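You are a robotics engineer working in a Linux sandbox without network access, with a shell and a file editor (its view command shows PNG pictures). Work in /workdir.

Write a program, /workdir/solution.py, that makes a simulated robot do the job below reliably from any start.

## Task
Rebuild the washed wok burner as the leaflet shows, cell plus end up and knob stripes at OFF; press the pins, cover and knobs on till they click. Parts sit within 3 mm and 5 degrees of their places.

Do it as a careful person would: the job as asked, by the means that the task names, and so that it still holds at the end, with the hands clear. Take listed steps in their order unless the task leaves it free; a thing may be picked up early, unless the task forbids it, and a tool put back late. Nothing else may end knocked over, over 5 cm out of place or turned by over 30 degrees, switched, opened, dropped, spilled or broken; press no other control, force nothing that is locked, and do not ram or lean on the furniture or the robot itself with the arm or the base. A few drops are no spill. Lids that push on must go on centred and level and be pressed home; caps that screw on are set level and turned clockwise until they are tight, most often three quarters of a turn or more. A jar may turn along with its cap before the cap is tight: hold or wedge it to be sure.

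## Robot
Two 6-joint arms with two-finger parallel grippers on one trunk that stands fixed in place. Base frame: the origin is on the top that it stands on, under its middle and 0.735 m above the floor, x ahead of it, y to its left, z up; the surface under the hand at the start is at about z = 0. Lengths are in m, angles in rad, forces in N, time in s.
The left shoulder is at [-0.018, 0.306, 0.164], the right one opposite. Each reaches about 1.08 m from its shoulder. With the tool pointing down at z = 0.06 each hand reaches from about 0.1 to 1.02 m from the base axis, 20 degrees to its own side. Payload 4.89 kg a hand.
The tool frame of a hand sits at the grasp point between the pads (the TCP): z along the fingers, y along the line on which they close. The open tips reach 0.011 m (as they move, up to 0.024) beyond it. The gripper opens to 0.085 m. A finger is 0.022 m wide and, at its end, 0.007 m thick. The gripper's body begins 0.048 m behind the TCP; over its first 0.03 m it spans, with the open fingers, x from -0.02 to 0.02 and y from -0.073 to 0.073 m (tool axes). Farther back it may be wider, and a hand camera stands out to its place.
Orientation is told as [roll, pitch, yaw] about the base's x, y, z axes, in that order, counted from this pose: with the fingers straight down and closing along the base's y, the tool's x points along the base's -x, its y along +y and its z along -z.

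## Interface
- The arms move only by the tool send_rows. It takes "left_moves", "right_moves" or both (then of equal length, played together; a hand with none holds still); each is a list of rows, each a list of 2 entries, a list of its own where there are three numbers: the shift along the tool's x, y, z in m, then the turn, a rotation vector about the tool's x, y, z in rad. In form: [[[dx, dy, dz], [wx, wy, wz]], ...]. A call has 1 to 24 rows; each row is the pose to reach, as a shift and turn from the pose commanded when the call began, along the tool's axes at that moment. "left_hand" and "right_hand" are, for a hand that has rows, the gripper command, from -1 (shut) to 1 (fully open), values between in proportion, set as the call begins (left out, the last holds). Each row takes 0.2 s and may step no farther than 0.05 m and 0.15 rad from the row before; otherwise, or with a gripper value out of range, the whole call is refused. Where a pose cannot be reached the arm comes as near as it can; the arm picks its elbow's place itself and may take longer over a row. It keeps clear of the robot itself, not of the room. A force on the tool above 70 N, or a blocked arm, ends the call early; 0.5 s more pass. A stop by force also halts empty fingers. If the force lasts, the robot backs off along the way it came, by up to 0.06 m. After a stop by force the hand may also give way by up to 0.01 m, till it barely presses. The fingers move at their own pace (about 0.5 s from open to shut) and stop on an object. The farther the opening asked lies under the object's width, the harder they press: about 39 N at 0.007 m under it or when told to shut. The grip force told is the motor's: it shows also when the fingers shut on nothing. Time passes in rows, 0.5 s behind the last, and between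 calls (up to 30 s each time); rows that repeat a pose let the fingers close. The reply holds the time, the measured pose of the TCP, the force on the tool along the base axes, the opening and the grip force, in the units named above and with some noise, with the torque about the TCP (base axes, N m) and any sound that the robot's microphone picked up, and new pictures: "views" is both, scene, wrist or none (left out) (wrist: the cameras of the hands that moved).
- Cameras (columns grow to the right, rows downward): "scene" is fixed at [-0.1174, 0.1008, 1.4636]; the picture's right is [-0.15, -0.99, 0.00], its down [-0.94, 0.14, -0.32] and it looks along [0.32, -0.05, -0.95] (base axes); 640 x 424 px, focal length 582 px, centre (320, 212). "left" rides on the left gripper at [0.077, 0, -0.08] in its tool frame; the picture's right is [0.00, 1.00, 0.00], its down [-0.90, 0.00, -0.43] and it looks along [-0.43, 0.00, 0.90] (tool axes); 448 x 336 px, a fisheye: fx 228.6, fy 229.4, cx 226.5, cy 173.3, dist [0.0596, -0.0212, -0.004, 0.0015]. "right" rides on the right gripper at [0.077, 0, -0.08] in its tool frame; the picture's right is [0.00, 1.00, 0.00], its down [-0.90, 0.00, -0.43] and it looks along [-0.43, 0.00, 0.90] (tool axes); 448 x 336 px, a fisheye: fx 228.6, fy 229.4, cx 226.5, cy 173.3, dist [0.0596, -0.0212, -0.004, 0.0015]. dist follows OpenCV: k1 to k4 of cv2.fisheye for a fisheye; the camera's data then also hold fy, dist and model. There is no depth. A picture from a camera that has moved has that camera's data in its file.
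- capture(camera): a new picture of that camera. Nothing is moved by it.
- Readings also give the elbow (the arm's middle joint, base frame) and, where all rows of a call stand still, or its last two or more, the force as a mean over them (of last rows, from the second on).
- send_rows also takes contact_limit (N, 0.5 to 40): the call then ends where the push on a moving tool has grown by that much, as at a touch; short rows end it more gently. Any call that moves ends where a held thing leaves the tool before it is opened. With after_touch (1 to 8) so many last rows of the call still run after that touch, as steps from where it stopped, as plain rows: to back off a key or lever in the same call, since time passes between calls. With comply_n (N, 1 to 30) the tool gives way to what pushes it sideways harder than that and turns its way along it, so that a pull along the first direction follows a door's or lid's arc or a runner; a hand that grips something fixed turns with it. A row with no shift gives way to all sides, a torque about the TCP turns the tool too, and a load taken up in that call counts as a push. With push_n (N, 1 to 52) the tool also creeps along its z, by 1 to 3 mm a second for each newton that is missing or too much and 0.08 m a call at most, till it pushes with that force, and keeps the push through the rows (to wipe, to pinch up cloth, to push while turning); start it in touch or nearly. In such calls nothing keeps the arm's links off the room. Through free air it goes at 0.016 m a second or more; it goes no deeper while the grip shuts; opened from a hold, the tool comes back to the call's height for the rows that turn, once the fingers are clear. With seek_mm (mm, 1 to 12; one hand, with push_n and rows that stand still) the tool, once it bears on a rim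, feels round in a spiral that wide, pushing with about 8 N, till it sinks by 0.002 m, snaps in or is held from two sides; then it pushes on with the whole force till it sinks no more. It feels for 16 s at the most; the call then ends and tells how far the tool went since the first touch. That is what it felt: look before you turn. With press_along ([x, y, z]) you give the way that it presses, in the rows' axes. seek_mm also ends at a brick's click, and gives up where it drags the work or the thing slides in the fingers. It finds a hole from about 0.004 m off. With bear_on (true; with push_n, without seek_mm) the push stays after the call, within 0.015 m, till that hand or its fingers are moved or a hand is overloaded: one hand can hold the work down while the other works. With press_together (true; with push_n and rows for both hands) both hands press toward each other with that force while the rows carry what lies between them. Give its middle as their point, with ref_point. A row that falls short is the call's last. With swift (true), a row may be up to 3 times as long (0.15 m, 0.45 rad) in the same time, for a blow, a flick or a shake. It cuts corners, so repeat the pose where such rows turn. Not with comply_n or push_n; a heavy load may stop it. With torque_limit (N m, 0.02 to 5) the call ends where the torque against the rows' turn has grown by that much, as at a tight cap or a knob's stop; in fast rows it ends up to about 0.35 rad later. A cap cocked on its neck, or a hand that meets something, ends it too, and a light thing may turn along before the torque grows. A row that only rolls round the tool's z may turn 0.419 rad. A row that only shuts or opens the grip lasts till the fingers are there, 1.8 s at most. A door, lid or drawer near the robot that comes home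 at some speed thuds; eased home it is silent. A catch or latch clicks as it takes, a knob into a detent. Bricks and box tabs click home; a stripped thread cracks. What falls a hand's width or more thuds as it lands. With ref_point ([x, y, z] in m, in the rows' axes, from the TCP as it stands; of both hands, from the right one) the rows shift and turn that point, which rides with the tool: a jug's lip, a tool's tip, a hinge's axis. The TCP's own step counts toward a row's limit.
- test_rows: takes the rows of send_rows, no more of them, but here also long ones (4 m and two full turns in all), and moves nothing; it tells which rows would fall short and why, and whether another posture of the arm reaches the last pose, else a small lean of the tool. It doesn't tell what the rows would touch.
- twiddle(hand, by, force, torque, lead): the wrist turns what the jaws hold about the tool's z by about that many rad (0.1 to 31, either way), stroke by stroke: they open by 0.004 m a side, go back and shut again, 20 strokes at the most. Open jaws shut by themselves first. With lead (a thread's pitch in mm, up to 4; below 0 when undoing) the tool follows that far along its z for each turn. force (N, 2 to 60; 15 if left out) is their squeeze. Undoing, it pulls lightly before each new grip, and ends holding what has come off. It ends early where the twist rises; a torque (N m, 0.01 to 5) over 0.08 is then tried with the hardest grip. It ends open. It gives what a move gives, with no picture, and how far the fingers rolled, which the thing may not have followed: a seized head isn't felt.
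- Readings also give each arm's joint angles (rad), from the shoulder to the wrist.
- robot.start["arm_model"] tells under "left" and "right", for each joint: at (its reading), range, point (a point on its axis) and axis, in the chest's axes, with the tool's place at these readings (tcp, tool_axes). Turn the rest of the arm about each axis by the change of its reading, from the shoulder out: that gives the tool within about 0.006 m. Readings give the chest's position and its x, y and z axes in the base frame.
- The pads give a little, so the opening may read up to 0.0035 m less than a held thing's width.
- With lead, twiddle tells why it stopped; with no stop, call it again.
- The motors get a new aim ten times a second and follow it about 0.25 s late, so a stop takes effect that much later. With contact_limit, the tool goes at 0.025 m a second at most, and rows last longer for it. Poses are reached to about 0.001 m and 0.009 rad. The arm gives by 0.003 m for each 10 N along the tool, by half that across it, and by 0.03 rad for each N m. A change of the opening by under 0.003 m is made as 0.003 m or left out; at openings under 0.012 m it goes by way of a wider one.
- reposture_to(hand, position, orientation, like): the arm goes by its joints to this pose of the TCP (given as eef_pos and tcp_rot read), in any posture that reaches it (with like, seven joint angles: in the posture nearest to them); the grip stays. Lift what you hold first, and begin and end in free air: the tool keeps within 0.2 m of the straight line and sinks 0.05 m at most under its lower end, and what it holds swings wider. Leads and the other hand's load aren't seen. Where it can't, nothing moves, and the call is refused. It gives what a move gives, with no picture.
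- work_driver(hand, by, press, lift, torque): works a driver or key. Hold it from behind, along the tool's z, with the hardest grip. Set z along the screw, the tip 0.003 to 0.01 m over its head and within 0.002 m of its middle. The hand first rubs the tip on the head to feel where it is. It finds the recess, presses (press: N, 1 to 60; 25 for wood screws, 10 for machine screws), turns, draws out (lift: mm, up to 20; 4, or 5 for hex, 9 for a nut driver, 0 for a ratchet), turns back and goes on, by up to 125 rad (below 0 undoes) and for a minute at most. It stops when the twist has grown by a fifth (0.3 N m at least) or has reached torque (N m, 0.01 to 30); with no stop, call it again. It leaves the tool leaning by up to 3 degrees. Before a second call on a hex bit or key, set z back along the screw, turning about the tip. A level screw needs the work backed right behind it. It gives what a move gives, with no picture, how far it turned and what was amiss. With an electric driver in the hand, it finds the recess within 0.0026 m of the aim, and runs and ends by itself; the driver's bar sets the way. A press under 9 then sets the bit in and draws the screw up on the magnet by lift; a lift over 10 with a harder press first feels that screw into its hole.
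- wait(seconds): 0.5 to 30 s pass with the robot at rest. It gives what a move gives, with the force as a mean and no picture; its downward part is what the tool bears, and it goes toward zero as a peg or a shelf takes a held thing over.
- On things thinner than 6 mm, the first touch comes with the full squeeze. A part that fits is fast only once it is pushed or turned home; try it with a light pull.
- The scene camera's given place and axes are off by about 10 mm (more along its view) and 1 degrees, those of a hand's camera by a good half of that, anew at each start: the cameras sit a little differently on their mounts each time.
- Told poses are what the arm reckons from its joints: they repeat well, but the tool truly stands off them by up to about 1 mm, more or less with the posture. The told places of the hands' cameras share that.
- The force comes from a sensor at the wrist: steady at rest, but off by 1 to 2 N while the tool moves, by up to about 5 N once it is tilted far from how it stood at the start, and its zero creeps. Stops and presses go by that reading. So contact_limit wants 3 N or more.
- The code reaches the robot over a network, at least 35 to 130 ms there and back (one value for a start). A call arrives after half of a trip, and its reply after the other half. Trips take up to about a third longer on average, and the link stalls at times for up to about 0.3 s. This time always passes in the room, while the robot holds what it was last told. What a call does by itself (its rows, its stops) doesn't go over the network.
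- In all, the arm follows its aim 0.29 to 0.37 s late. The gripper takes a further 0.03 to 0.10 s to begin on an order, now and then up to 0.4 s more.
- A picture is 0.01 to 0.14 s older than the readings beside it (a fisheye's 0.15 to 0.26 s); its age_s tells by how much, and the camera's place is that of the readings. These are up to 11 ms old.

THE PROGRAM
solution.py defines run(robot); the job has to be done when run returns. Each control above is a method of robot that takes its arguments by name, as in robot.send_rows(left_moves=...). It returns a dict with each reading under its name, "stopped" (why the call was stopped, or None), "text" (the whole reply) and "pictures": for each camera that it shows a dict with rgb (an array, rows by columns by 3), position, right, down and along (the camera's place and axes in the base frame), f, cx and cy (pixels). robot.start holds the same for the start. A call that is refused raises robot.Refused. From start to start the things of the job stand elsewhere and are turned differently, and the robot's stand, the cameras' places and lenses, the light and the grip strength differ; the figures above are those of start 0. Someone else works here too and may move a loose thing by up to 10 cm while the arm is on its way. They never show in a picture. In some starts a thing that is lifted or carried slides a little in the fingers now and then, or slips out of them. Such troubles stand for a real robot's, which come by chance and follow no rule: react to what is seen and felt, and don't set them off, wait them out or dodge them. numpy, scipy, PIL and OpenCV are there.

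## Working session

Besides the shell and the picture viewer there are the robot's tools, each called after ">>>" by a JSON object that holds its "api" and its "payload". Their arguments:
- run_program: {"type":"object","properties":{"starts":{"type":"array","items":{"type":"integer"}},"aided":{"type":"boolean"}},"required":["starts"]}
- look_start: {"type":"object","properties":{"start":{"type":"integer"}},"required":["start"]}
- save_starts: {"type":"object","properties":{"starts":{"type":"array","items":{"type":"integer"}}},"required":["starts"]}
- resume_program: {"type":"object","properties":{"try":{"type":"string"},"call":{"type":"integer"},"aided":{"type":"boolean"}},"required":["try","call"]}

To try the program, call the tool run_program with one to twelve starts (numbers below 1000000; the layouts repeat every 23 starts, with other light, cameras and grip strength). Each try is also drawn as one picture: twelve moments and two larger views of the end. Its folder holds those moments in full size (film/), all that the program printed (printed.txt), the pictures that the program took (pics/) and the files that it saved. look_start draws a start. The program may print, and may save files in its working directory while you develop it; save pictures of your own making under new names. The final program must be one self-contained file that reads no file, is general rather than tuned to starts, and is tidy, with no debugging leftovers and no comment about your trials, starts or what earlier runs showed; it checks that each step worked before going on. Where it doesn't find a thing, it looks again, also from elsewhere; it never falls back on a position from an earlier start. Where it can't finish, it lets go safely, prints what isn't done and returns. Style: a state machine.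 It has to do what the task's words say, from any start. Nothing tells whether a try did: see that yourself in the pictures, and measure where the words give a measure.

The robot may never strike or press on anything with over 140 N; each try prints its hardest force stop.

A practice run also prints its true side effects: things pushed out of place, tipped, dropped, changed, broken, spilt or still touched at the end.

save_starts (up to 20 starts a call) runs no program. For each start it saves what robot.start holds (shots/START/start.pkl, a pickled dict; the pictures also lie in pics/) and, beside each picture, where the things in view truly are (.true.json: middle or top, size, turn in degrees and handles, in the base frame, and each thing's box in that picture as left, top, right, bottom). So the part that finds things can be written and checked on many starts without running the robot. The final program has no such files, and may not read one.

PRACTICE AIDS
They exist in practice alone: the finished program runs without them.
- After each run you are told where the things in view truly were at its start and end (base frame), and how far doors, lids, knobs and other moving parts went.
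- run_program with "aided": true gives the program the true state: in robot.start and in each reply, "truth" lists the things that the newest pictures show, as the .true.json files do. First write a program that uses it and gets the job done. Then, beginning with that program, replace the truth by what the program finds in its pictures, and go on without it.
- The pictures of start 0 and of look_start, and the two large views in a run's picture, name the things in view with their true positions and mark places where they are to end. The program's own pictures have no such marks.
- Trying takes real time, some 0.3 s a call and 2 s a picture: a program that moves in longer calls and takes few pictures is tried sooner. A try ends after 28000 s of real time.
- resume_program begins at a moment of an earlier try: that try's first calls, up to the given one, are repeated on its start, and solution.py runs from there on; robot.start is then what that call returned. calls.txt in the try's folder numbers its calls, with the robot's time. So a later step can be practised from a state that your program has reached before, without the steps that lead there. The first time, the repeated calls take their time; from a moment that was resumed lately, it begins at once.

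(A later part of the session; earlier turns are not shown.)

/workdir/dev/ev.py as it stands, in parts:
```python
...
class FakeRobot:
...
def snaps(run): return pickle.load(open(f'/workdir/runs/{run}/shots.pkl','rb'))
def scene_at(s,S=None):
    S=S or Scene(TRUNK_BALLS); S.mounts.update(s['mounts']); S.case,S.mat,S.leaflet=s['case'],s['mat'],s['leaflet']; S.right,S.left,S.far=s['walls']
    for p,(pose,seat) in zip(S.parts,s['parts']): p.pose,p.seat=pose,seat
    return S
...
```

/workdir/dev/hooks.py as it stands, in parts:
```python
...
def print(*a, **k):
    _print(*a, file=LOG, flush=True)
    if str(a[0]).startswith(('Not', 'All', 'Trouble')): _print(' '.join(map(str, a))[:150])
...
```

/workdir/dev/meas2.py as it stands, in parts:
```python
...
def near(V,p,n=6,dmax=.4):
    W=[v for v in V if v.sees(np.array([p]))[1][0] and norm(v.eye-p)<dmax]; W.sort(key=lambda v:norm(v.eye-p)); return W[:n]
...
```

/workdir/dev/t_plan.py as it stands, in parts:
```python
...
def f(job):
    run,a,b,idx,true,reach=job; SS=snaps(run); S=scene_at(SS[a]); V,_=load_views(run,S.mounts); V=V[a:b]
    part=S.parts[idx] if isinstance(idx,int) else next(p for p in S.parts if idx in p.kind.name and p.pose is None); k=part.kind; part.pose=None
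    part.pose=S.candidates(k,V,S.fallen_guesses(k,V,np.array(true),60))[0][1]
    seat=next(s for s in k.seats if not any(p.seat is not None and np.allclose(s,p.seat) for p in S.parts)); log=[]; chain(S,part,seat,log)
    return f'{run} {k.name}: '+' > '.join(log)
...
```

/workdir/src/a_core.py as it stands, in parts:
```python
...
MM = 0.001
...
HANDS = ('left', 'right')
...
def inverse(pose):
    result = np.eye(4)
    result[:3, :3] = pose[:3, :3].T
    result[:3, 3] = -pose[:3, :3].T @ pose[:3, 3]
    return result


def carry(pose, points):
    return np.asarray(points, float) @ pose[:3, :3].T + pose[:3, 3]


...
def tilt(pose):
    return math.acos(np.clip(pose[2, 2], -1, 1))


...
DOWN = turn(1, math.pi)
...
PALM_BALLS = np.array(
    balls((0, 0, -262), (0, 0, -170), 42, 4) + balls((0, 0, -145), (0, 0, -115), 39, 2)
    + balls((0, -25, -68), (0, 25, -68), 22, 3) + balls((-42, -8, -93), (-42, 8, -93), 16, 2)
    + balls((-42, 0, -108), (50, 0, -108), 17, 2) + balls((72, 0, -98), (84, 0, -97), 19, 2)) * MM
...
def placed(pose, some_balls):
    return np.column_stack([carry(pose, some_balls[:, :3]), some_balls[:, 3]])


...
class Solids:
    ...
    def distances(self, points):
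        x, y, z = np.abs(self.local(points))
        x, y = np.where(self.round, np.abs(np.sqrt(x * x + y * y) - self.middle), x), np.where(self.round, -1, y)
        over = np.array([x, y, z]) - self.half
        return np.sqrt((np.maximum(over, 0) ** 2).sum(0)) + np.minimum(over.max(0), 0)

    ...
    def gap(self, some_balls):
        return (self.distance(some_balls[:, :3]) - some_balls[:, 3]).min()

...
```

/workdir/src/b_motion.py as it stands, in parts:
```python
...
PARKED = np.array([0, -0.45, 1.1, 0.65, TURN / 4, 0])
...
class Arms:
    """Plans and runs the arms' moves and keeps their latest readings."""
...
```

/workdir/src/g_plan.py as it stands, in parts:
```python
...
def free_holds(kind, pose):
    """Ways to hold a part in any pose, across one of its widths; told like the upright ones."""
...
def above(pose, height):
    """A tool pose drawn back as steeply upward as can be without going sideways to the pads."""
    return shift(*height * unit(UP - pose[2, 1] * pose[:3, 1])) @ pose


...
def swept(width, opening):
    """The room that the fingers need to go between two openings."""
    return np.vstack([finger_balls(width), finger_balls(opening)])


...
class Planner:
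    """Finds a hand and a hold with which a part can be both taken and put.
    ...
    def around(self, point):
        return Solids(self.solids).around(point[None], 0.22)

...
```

>>> {"api": "resume_program", "payload": {"try": "022_start173", "call": 275}}

```text
start 173: the program ran to its end; ended at 1070 s after 142 calls; force stops 0; side effects: none; picture: runs/023_start173/film.png
truly, at the start (base frame, m): wok burner case middle [0.34, 0.059, 0.05], turned -91.0 degrees; blue drip pan middle [0.42, 0.348, 0.01], turned -93.0 degrees; burner head middle [0.192, 0.285, 0.022], turned 2.0 degrees; brass flame ring middle [0.224, 0.463, 0.008], turned -165.0 degrees; brass centre burner middle [0.328, -0.245, 0.019], turned -90.0 degrees; red cell middle [0.328, -0.295, 0.039], turned -90.0 degrees; wok support arm middle [0.414, -0.144, 0.04], turned 0.0 degrees; wok support arm middle [0.414, -0.192, 0.04], turned 0.0 degrees; wok support arm middle [0.414, -0.24, 0.04], turned 0.0 degrees; wok support arm middle [0.414, -0.288, 0.04], turned 0.0 degrees; wok support arm middle [0.414, -0.336, 0.04], turned 0.0 degrees; chrome bezel middle [0.238, -0.14, 0.02], turned -90.0 degrees; chrome bezel middle [0.238, -0.212, 0.02], turned -90.0 degrees; white spark pin middle [0.323, -0.366, 0.03], turned 142.0 degrees; black gas knob middle [0.254, -0.298, 0.02], turned 180.0 degrees; copper flame sensor middle [0.431, -0.394, 0.022], turned -24.0 degrees
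truly, at the end (base frame, m): wok burner case middle [0.34, 0.059, 0.05], turned -91.0 degrees; blue drip pan middle [0.375, 0.059, 0.08], turned -111.0 degrees; burner head middle [0.374, 0.059, 0.092], turned -26.0 degrees; brass flame ring middle [0.374, 0.058, 0.1], turned 161.0 degrees; red cell middle [0.328, -0.3, 0.039], turned -89.0 degrees; wok support arm middle [0.316, -0.096, 0.02], turned 174.0 degrees; wok support arm middle [0.299, 0.116, 0.102], turned 143.0 degrees; wok support arm middle [0.297, 0.004, 0.102], turned -144.0 degrees; wok support arm middle [0.47, 0.058, 0.102], turned -1.0 degrees; chrome bezel middle [0.236, -0.147, 0.02], turned -89.0 degrees; chrome bezel middle [0.237, -0.218, 0.02], turned -89.0 degrees; cell cover middle [0.043, -0.216, 0.011], turned -13.0 degrees; black gas knob middle [0.254, -0.304, 0.02], turned -179.0 degrees; black gas knob middle [0.223, -0.429, 0.012], turned 47.0 degrees; grey drying board middle [0.34, -0.245, 0.011], turned -89.0 degrees
Trouble with the support arm: there is no way to grip it
All done here 4
```

```bash
cd /workdir; n=$(grep -n "Next: support" runs/023_start173/trace.txt | head -1 | cut -d: -f1); tail -n +$n runs/023_start173/trace.txt | grep -v "^    look\|fitting\|seated" | cut -c1-170 | tr '\n' ' ' | sed 's/    -- /\n--/g; s/  */ /g' | cut -c1-420; cat dev/show.py | head -30
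```

```text
 Next: support arm 
--search 705.4 [snap 28 right] [snap 29 right] [snap 30 right] [snap 31 right] [snap 32 right] [snap 33 right] [snap 34 right] [snap 35 right] [snap 36 right] [snap 37 right] [snap 38 right] [snap 39 right] [snap 40 right] [snap 41 right] [snap 42 right] support arm 0.69 [340. -87. 21.] 2.78 TAKEN 
--choose 874.7 Next: support arm 
--reach 874.7 Trouble with the support arm: there is no way to grip it 
--recover 874.7 
--choose 874.7 Next: support arm 
--search 874.7 [snap 43 right] [snap 44 right] [snap 45 right] [snap 46 right] [snap 47 right] support arm 0.74 [340. -87. 21.] 2.78 TAKEN 
--choose 924.7 Next: support arm 
--reach 924.7 plan support arm left 34.4 lean 2.88 0 (array([ 0.3263, -0.0839, 0.0584]), 2.7804795756194958) [snap 48 left] confirm [-0.7 0.9 0. ] 0.7 
--drag 947.1 in [0.52 0. 0.23] [-0.5 0.5 1.3] 0.0 TOUCH | dragged [-23.08 -7.4 -0.27] [1.8 1.8 5.4] 0.0 None | 
--choose 954.7 Next: support arm 
--search 954.7 [snap 49 left] [snap 50 left] [snap 51 left] [snap 52 left] [snap 53 left] support arm 0.59 [317. -91. 21.] 2.66 TAKEN 
--choose 991.1 Next: support arm 
--reach 991.1 plan support arm left 38.6 lean 2.82 0 (array([ 0.3521, -0.0758, 0.0558]), 2.66413944007464) [snap 54 left] 
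--drag 1001.9 in [-0.35 0.2 0.42] [-0.7 1. 1.2] 0.0 TOUCH | dragged [24.45 -0.3 0.02] [-4.5 -0.2 6.2] 0.0 None | 
--choose 1009.4 Next: support arm 
--search 1009.4 [snap 55 left] [snap 56 left] [snap 57 left] [snap 58 left] [snap 59 left] support arm 0.65 [339. -93. 20.] 2.65 TAKEN 
--choose 1048.0 Next: support arm 
--reach 1048.0 plan support arm left 37.5 lean 2.8 0 (array([ 0.3244, -0.0769, 0.0551]), 2.648870584210327) [snap 60 left] confirm [-0.4 0.2 0. ] 0.64 
--drag 1062.4 in [-0.49 -0.04 0.85] [-0.9 1.1 0.6] 0.0 TOUCH | dragged [-24.59 -0.34 -1.25] [1.2 1.9 5.1] 0.0 None | 
--choose 1069.7 All done here 4 cpu 266.830950539 
"""show.py RUN first last [scale] [crop-size]: snaps with their noted models"""
exec(open('/workdir/dev/lib.py').read())
run=sys.argv[1]; idx=[int(a) for a in sys.argv[2].split(',')] if ',' in sys.argv[2] else range(*map(int,sys.argv[2].split(':')))
sc=int(sys.argv[3]) if len(sys.argv)>3 else 1; size=int(sys.argv[4]) if len(sys.argv)>4 else None
at=np.array(eval(sys.argv[5])) if len(sys.argv)>5 else None
mounts={h:np.eye(4) for h in HANDS}; SS=pickle.load(open(f'/workdir/runs/{run}/shots.pkl','rb')); ims=[]
for i in idx:
    s=SS[i]; s['pic']['rgb']=cv2.imdecode(s['pic']['rgb'],1); v=View(s['pic'],s['hand'],dict(s['mounts']),all_balls(s['q'],s['w'])); v.raw=s['pic']['rgb']
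    th=[(globals()[n],p) for n,p in s['notes']]
    c=at if at is not None else (carry(th[0][1],th[0][0].middle) if th else s['pose'][:3,3])
    im=draw(v,th if os.environ.get('NOTES','1')=='1' else [],sc,crop=(c,size) if size else None); cv2.putText(im,f"{i} {s['state']}",(4,14),0,0.5,(0,255,255),1); ims.append(im)
sheet(ims,min(len(ims),max(1,1400//ims[0].shape[1])))
```

```bash
cd /workdir; NOTES=0 python3 dev/show.py 023_start173 43,44,45,46,47,48,55,57 2 170 "[0.34,-0.087,0.021]"
```

```text
(no output)
```

View /workdir/pics/a.png

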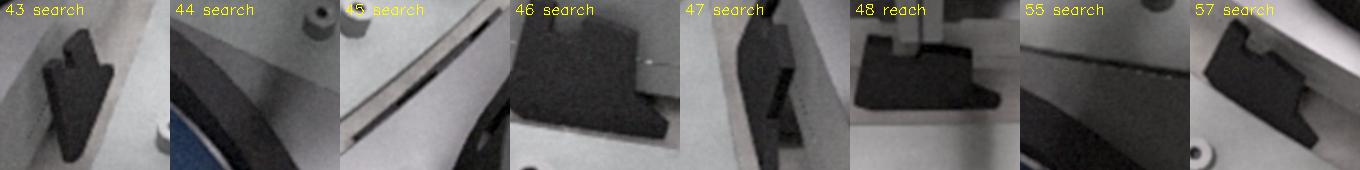

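```bash
cd /workdir; cat > /tmp/t2.py <<'EOF'
exec(open('/workdir/dev/t_plan.py').read().split("def f(job)")[0])
import collections
SS=snaps('023_start173'); S=scene_at(SS[48]); part=S.parts[10]; P=part.pose
print(part.kind.name,P.round(3), 'case frame', carry(inverse(S.case),carry(P,np.array([[-35.6,0,48],[25,0,68.2],[36,0,11.3],[-8,0,11.3]])*MM))/MM)
print('mat',carry(inverse(S.case),carry(S.mat,np.array([[-214,135,8],[66,135,8]])*MM))/MM)
A=Arms(FakeRobot({h:PARKED for h in HANDS})); PL=Planner(A,S,part); near=PL.around(P[:3,3])
best=collections.defaultdict(list)
for extra,hold,w,o in free_holds(part.kind,P):
    pose=P@hold; F=swept(w,o); g=[near.gap(placed(above(pose,h),F)) for h in (0,.012,.03)]
    d=near.distances(placed(pose,F)[:,:3])-F[:,3:]; i,j=np.unravel_index(d.argmin(),d.shape)
    best[round(w/MM,1)].append((round(min(g)/MM,1),round(o/MM),round(tilt(pose@DOWN),2),j,(F[i]/MM).round().tolist(),round(near.gap(placed(pose,PALM_BALLS))/MM,1)))
for w,v in best.items(): print(w,len(v),sorted(v)[::-1][:3])
EOF
export OMP_NUM_THREADS=1 OPENBLAS_NUM_THREADS=1; python3 /tmp/t2.py
```

```text
support arm [[-0.968 -0.009 -0.251  0.35 ]
 [ 0.055  0.967 -0.249 -0.077]
 [ 0.245 -0.255 -0.936  0.058]
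 [ 0.     0.     0.     1.   ]] case frame [[   0.321 -150.925    4.744]
 [ -63.371 -153.597    0.682]
 [ -59.98  -138.774   56.605]
 [ -17.355 -140.541   45.834]]
mat [[-172.864 -165.522    8.   ]
 [ 107.09  -160.455    8.   ]]
71.6 366 [(np.float64(-0.4), 77, 1.02, np.int64(10), [8.0, -47.0, 4.0, 4.0], np.float64(-16.5)), (np.float64(-0.4), 77, 1.02, np.int64(10), [-8.0, 47.0, 4.0, 4.0], np.float64(6.7)), (np.float64(-1.0), 85, 0.83, np.int64(1), [8.0, -39.0, 12.0, 4.0], np.float64(26.4))]
68.3 402 [(np.float64(-4.0), 73, 0.63, np.int64(10), [8.0, 40.0, 12.0, 4.0], np.float64(-3.8)), (np.float64(-4.0), 73, 0.63, np.int64(10), [-8.0, -40.0, 12.0, 4.0], np.float64(-10.6)), (np.float64(-4.1), 85, 0.63, np.int64(10), [8.0, 46.0, 8.0, 4.0], np.float64(-3.8))]
6.0 654 [(np.float64(-15.3), 11, 0.65, np.int64(1), [7.0, 16.0, -21.0, 12.0], np.float64(0.2)), (np.float64(-15.3), 11, 0.65, np.int64(1), [-7.0, -16.0, -21.0, 12.0], np.float64(0.2)), (np.float64(-15.3), 11, 0.47, np.int64(1), [8.0, -14.0, -1.0, 4.0], np.float64(-4.8))]
```

```bash
cd /workdir; grep -n -A3 "^ARM_WIDTHS" old/src_018/d_parts.py; grep -h -A9 "plan support arm.* 0\.0\(55\|6\|72\) (" runs/01[78]_*/trace.txt | grep "plan\|grip\|lift\|Trouble" | cut -c1-140 | head -30
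```

```text
112:ARM_WIDTHS = (((0.2, 0, 48.8), (1, 0, 0), 71.6), ((11, 0, 22), (1, 0, 0), 50), ((25, 0, 39.7), (0, 0, 1), 56.5),
113-              ((28.5, 0, 39.2), (-0.258, 0, 0.966), 57.5), ((13.9, 0, 37.6), (0.64, 0, 0.77), 68.3),
114-              ((20, 0, 55), (0, 1, 0), 6), ((25, 0, 32), (0, 1, 0), 6), ((-5, 0, 46), (0, 1, 0), 6))
115-KINDS = [
    plan support arm right 10.6 lean 1.97 0.072 (array([0.3997, 0.1435, 0.003 ]), 1.5707963267933258)
    grip 0.0468 [-1.9 -0.8  8.2] 35.8
Trouble with the support arm: the hand was stopped: stopped in row 3 (right hand): the held thing left the tool; the commanded pose is now t
    plan support arm right 10.6 lean 2.17 0.072 (array([0.3997, 0.1435, 0.003 ]), 1.5707963267933258)
    grip 0.0489 [-3.1  0.4  5.2] 38.3
Trouble with the support arm: the hand was stopped: stopped in row 3 (right hand): the held thing left the tool; the commanded pose is now t
    plan support arm left 10.1 lean 1.97 0.072 (array([0.3455, 0.1583, 0.003 ]), 1.5707963267933258)
    grip 0.0 [0.2 0.1 1. ] 31.4
Trouble with the support arm: the fingers did not close on it
    plan support arm right 10.9 lean 1.97 0.06 (array([0.3997, 0.1435, 0.003 ]), 1.5707963267933258)
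    grip 0.0473 [-4.2 -0.4  9.6] 37.0
Trouble with the support arm: the hand was stopped: stopped in row 3 (right hand): the held thing left the tool; the commanded pose is now t
    plan support arm right 6.9 lean 0.54 0.072 (array([ 0.2198,  0.1579, -0.0113]), 0.0)
    grip 0.0232 [15.4  2.1 12.7] 38.3
Trouble with the support arm: the fingers did not close on it
    plan support arm right 7.1 lean 1.6 0.072 (array([ 0.5997, -0.1705,  0.003 ]), 1.5707963267933258)
    grip 0.0 [-5.4 -5.1 13.7] 25.9
Trouble with the support arm: the fingers did not close on it
    plan support arm right 8.0 lean 1.57 0.06 (array([ 0.5997, -0.1705,  0.003 ]), 1.5707963267933258)
    grip 0.0 [-3.2 -3.1 18.2] 26.0
Trouble with the support arm: the fingers did not close on it
    plan support arm left 8.1 lean 1.51 0.072 (array([ 0.5997, -0.1705,  0.003 ]), 1.5707963267933258)
    grip 0.0 [-1.  -0.8  1.3] 27.9
Trouble with the support arm: the fingers did not close on it
    plan support arm right 11.2 lean 1.97 0.072 (array([0.3603, 0.3555, 0.003 ]), 1.5707963267933258)
    grip 0.0473 [-2.6 -1.6  6.2] 27.7
Trouble with the support arm: the hand was stopped: stopped in row 3 (right hand): the held thing left the tool; the commanded pose is now t
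    plan support arm left 14.2 lean 2.37 0.06 (array([0.4145, 0.5503, 0.003 ]), 1.5707963267933258)
    grip 0.0473 [-0.8 -1.1  1.6] 29.1
    lift 0.0469 [-0.6 -2.2 -2.8] [0.23, -0.16, 0.13] None | 
```

```bash
cd /workdir && cp old/final_a.py solution.py && md5sum solution.py old/final_a.py && wc -l solution.py && ls runs | tail -8
```

```text
89215e95b27d7c5e96590589afcdd4ef  solution.py
89215e95b27d7c5e96590589afcdd4ef  old/final_a.py
2334 solution.py
022_start169
022_start170
022_start171
022_start172
022_start173
022_start174
022_start175
023_start173
```

```bash
cd /workdir && wc -l src/*.py && cat src/i_job.py | head -330
```

```text
   264 src/a_core.py
   150 src/b_motion.py
   101 src/c_models.py
   136 src/d_parts.py
   222 src/e_vision.py
   630 src/f_scene.py
   287 src/g_plan.py
   154 src/h_worker.py
   425 src/i_job.py
  2369 total


# ---------------------------------------------------------------- the state machine

MOST_SETBACKS = 12
MOST_SETBACKS_IN_ALL = 40
CHANCE_MATCH = 0.42    # the share of an outline that other things' edges may bear out


class Job(Worker):
    """Each state is a method that does one step, checks it and returns the next state."""

    def __init__(self, robot):
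        super().__init__(robot)
        self.part = self.seat = self.plan = self.target = None
        self.in_hand, self.surveyed = [], False
        self.setbacks = self.all_setbacks = self.tries_in_hand = 0

    def work(self):
        state = self.survey
        while state:
            trace('--', state.__name__, round(self.arms.reply['t'], 1))  # dev
            try:
                state = state()
            except Trouble as trouble:
                print(f'Trouble with the {self.part.kind.name if self.part else "survey"}: {trouble}')
                self.setbacks += 1
                self.all_setbacks += 1
                hopeless = self.setbacks > MOST_SETBACKS or self.all_setbacks > MOST_SETBACKS_IN_ALL
                state = self.give_up if hopeless else self.recover

    # States that find things

    def survey(self):
        """Finds the case, the table's edges and the parts from scratch."""
        scene = self.scene
        hints = [] if scene.case is None else [scene.case]
        scene.case = scene.mat = None
        scene.forget(scene.parts)
        self.views = [self.snap(hand) for hand in HANDS]
        for hand in HANDS:
            self.calibrate(hand, hints)
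            self.sweep(hand)
            scene.find_leaflet(self.views)
        for hand in HANDS:
            scene.calibrate(hand, self.views)
        scene.find_mat(self.views)
        scene.find_parts(self.views, scene.area)
        trace('coarse done')  # dev
        points = [part.middle for part in scene.loose() if part.pose is not None and part.kind.model.size < 0.05] * 4
        self.examine(np.array(points + list(self.table_points(square(scene.store(), 0.25)))), 14, 10)
        scene.forget(scene.loose())
        scene.find_mat(self.views)
        scene.find_parts(self.views, scene.area)
        self.surveyed = True
        after_survey(self)  # dev
        return self.choose

    def choose(self):
        """Picks the next part in the leaflet's order, and a free seat for it."""
        scene = self.scene
        if not self.surveyed:
            return self.survey
        if not scene.loose():
            return self.inspect
        kind = scene.loose()[0].kind
        self.part = min((part for part in scene.loose() if part.kind is kind), key=Part.rank)
        self.seat = next(seat for seat in kind.seats if not any(seat is part.seat for part in scene.parts))
        trace('Next:', kind.name)  # dev
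        return self.search if self.part.pose is None else self.reach

    def search(self):
        """Looks for the part where it went missing, then ever farther off, and with ever less to go on."""
        part, self.views, found = self.part, [], []
        middle = self.scene.store() if part.last is None else part.last
        for reach, pictures, leeway in ((0.12, 3, 0), (0.12, 3, 0.35), (0.27, 8, 0.5), (2, 12, 0.5), (2, 12, 0.8)):
            self.examine(self.table_points(square(middle, reach)), pictures, 4)
            for sighting in self.sightings(middle, reach):
                found.append(sighting)
                found_trace(self.scene, part.kind, *sighting, sighting[0] > part.kind.least)  # dev
                if sighting[0] > part.kind.least:
                    break
            score, pose = max(found, key=lambda entry: entry[0], default=(0, None))
            if score > part.kind.least - leeway * (part.kind.least - CHANCE_MATCH):
                part.pose = pose
                return self.choose
        self.surveyed = False
        self.setbacks += 3
        raise Trouble('it was not found')

    # States that move a part

    def reach(self):
        """Brings a hand over the part; one that can't be gripped well is first to go to a free place."""
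        scene, part = self.scene, self.part
        planner = Planner(self.arms, scene, part, min(self.setbacks, 3))
        plan = planner.best(scene.case @ self.seat) if tilt(part.pose) < 1.1 else None
        if plan is None or tilt(plan.hold @ DOWN) > 0.7 and self.setbacks < 5:
            plan = planner.by_stages() or plan
        if plan is None and part.troubles:
            plan = planner.drag()
        if plan is None:
            part.troubles += 1
            scene.forget([other for other in scene.loose()
                          if other.pose is not None and norm(other.middle - part.middle) < 0.08])
            raise Trouble('there is no way to grip it')
        trace('plan', part.kind.name, plan.hand, round(plan.cost, 1), 'lean', round(tilt(plan.hold @ DOWN), 2), plan.opening, plan.to_seat or (plan.goal[:3, 3], tilt(plan.goal)))  # dev
        self.plan = plan
        self.travel(plan.hand, above(part.pose @ plan.hold, HOVER), plan.opening)
        self.confirm()
        return self.take if plan.width else self.drag

    def drag(self):
        """Draws the part out of a tight place, with the closed fingers pressed lightly on its top."""
        arms, part, plan = self.arms, self.part, self.plan
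        self.target = part.pose @ plan.hold
        self.move(shift(z=0.012) @ self.target, 0.025)
        self.lower(0.002)
        pose, move = arms.pose(plan.hand), plan.goal @ inverse(part.pose)
        part.pose = plan.goal
        self.scene.forget([part])
        self.move(move @ pose, 0.004, push_n=6, press_along=(-pose[2, :3]).tolist())
        report(self, 'dragged')  # dev
        self.move(shift(z=0.04) @ arms.pose(plan.hand), 0.015)
        self.setbacks += 1
        return self.choose

    def take(self):
        """Comes down gently, grips the part and lifts it."""
        arms, part, plan = self.arms, self.part, self.plan
        hand, pose = plan.hand, part.pose @ plan.hold
        self.move(above(pose, 0.03), 0.025, rest=0)
        self.come_down(0.005)
        self.confirm()
        if norm((arms.pose(hand) - part.pose @ plan.hold)[:3, 3]) > 1.5 * MM:
            self.come_down(0.002)
        plan.hold = pinched(plan.hold, inverse(part.pose) @ arms.pose(hand))
        arms.grip(hand, 0)
        trace('grip', arms.width(hand), arms.force(hand), arms.reply[hand + '_grip_force'])  # dev
        if not self.gripping():
            arms.grip(hand, plan.opening)
            self.scene.forget([part])
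            raise Trouble('the fingers did not close on it')
        points = part.kind.model.edges[:, 0]
        points = carry(inverse(plan.hold), points[::len(points) // 60 + 1])
        arms.load[hand] = np.column_stack([points, np.full(len(points), 2 * MM)])
        self.held, self.in_hand, self.tries_in_hand = part, [], 0
        self.move(above(pose, HOVER), 0.015)
        trace('lift', arms.width(hand), arms.force(hand), arms.reply[hand + '_wrist_torque'], extras(arms.reply))  # dev
        self.watch()
        return self.bring if plan.to_seat else self.set_down

    def set_down(self):
        """Sets the held part on the table, to be gripped anew."""
        plan = self.plan
        self.travel(plan.hand, shift(z=HOVER) @ plan.goal @ plan.hold)
        self.watch()
        self.target = plan.goal @ plan.hold
        self.move(shift(z=0.014) @ self.target, 0.02)
        self.lower(0.001)
        self.let_go()
        self.part.pose = plan.goal
        self.setbacks += 1
        return self.choose

    def bring(self):
        """Carries the part to just over its seat."""
        plan, entry = self.plan, self.part.kind.entry * MM
        self.travel(plan.hand, shift(z=entry + 0.035) @ plan.goal @ plan.hold)
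        self.aim()
        self.move(shift(z=entry + 0.012) @ self.target, 0.025)
        self.aim()
        return self.insert

    def insert(self):
        """Lowers the part till it touches, feels for the way in where it is caught, and presses it home."""
        arms, kind = self.arms, self.part.kind
        arms.clicked, unloaded = False, arms.bearing(self.plan.hand)
        self.lower(0.002)
        limit = kind.proud * MM
        if kind.model is PIN:
            limit = max(self.short() - MM, 6 * MM)
            self.push(10, 6)
        if self.short() > limit and not arms.clicked:
            self.push(10, 3, seek_mm=4)
        if not self.gripping():
            raise Trouble('it has slipped out')
        if self.short() > limit and not arms.clicked:
            raise Trouble('it did not go in')
        if kind.model is KNOB and not arms.clicked:
            self.true_up()
        if kind.press and not arms.clicked:
            self.push(kind.press, 10)
        if kind.model is PIN and not arms.clicked and not self.holds_fast(unloaded):
            raise Trouble('it did not go in')
        return self.release

    def release(self):
        self.let_go()
        self.part.pose = self.plan.goal
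        return self.press if self.part.kind.press and not self.arms.clicked else self.check

    def press(self):
        """Presses on the part's top with the closed fingers, as the grip alone has not clicked it home."""
        arms, part, hand = self.arms, self.part, self.plan.hand
        top = carry(part.pose, (part.kind.model.edges[:, 0, 2].max() + fingertip(0)) * UP)
        self.target = shift(*top) @ turn(2, heading(arms.pose(hand) @ DOWN)) @ DOWN
        self.travel(hand, shift(z=0.02) @ self.target, 0)
        self.lower(0.002)
        for _ in range(2):
            if not arms.clicked and self.short() < part.kind.proud * MM:
                self.push(34, 8)
        self.move(shift(z=0.03) @ self.target, 0.015)
        return self.check

    def check(self):
        """Looks at the part on its seat."""
        arms, part, hand = self.arms, self.part, self.plan.hand
        arms.grip(hand, OPEN)
        self.views = [self.snap(hand)]
        self.verify(part, self.seat, arms.clicked or not part.kind.press)
        self.setbacks = 0
        return self.choose

    def inspect(self):
        """Looks the finished burner over for parts that have been pushed off their seats since."""
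        self.views = []
        self.examine(carry(self.scene.case, nearby(0.14, 0.04) + [-0.04, 0, 0.11]), 4, 3)
        for part in self.scene.parts:
            if part.kind.model in (BURNER, ARM):
                self.part = part
                self.verify(part, part.seat, True)
            else: self.measure_seated(part, closest(self.views, part.middle))  # dev
        return self.finish

    def finish(self):
        self.withdraw()
        print('All parts are in place.')

    # States that deal with trouble

    def recover(self):
        """Tries the seat again with a part that is still held; failing that, starts over with it."""
        if not self.plan:
            return self.choose
        arms, hand = self.arms, self.plan.hand
        if self.held:
            arms.grip(hand, 0)
            trace('recover', arms.width(hand), extras(arms.reply))  # dev
            if not self.gripping():
                self.part.pose, self.part.last = None, arms.pose(hand)[:3, 3]
                self.empty_hand()
        arms.line(hand, self.raised(hand, arms.pose(hand), self.gauge(hand)), 0.008)
        if not self.held:
            return self.choose
        self.tries_in_hand += 1
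        if self.tries_in_hand > 1 or not self.surveyed:
            self.plan.goal, self.plan.to_seat = self.part.pose, False
        return self.bring if self.plan.to_seat else self.set_down

    def give_up(self):
        """Puts down what is held, takes the hands away and tells what is left."""
        for step in (self.put_back, self.put_straight_down, self.withdraw):
            try:
                step()
            except Trouble as trouble:
                print('Trouble while stopping:', trouble)
        print('Not done:', ', '.join(part.kind.name for part in self.scene.loose()) or 'taking the hands away')

    # The steps that the states are made of

    def move(self, pose, step, **options):
        stopped = self.arms.line(self.plan.hand, pose, step, **options)
        if stopped:
            raise Trouble(f'the hand was stopped: {stopped}')

    def come_down(self, step):
        """Brings the open fingers round the part; they may touch the ground there, but nothing sooner."""
        arms, hand = self.arms, self.plan.hand
        self.target = self.part.pose @ self.plan.hold
        stopped = arms.line(hand, self.target, step, contact_limit=8)
        trace('down', stopped and stopped[:60], between(arms.pose(hand), self.target)[0] / MM, arms.force(hand))  # dev
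        if stopped and self.short() > 2.5 * MM:
            self.scene.forget([self.part])
            raise Trouble('the fingers met something on their way down')
        if stopped:
            self.move(shift(z=0.5 * MM) @ arms.pose(hand), step)

    def lower(self, step):
        """Comes down toward the target till something bears."""
        self.arms.line(self.plan.hand, shift(z=-0.012) @ self.target, step, contact_limit=5)
        report(self, 'in')  # dev

    def push(self, force, rows, **options):
        pose = self.arms.pose(self.plan.hand)
        self.arms.send(self.plan.hand, [pose] * rows, push_n=force, press_along=(-pose[2, :3]).tolist(), **options)
        report(self, 'push')  # dev

    def holds_fast(self, unloaded):
        """Whether the held part resists a light pull."""
        arms, hand = self.arms, self.plan.hand
        for _ in range(3):
            rise = GIVE * max(arms.bearing(hand) - unloaded + 6, 0)
            arms.line(hand, shift(z=rise) @ arms.pose(hand), 0.003, rest=3)
            report(self, 'pull')  # dev
            if arms.bearing(hand) - unloaded < -2.5:
                return self.gripping()
        return False

    def short(self):
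        """How far the hand still is over its target."""
        return (self.arms.pose(self.plan.hand) - self.target)[2, 3]

    def gripping(self):
        return abs(self.arms.width(self.plan.hand) - self.plan.width) < 3 * MM + 0.02 * self.plan.width

    def empty_hand(self):
        self.held, self.arms.load[self.plan.hand] = None, NO_BALLS

    def let_go(self):
        arms, hand = self.arms, self.plan.hand
        arms.grip(hand, self.plan.width + RELEASE)
        trace('open', arms.width(hand), arms.force(hand), extras(arms.reply))  # dev
        self.empty_hand()
        arms.line(hand, shift(z=0.045) @ arms.pose(hand), 0.015)

    def put_back(self):
        if self.held:
            self.plan.goal = self.part.pose
            self.set_down()
```

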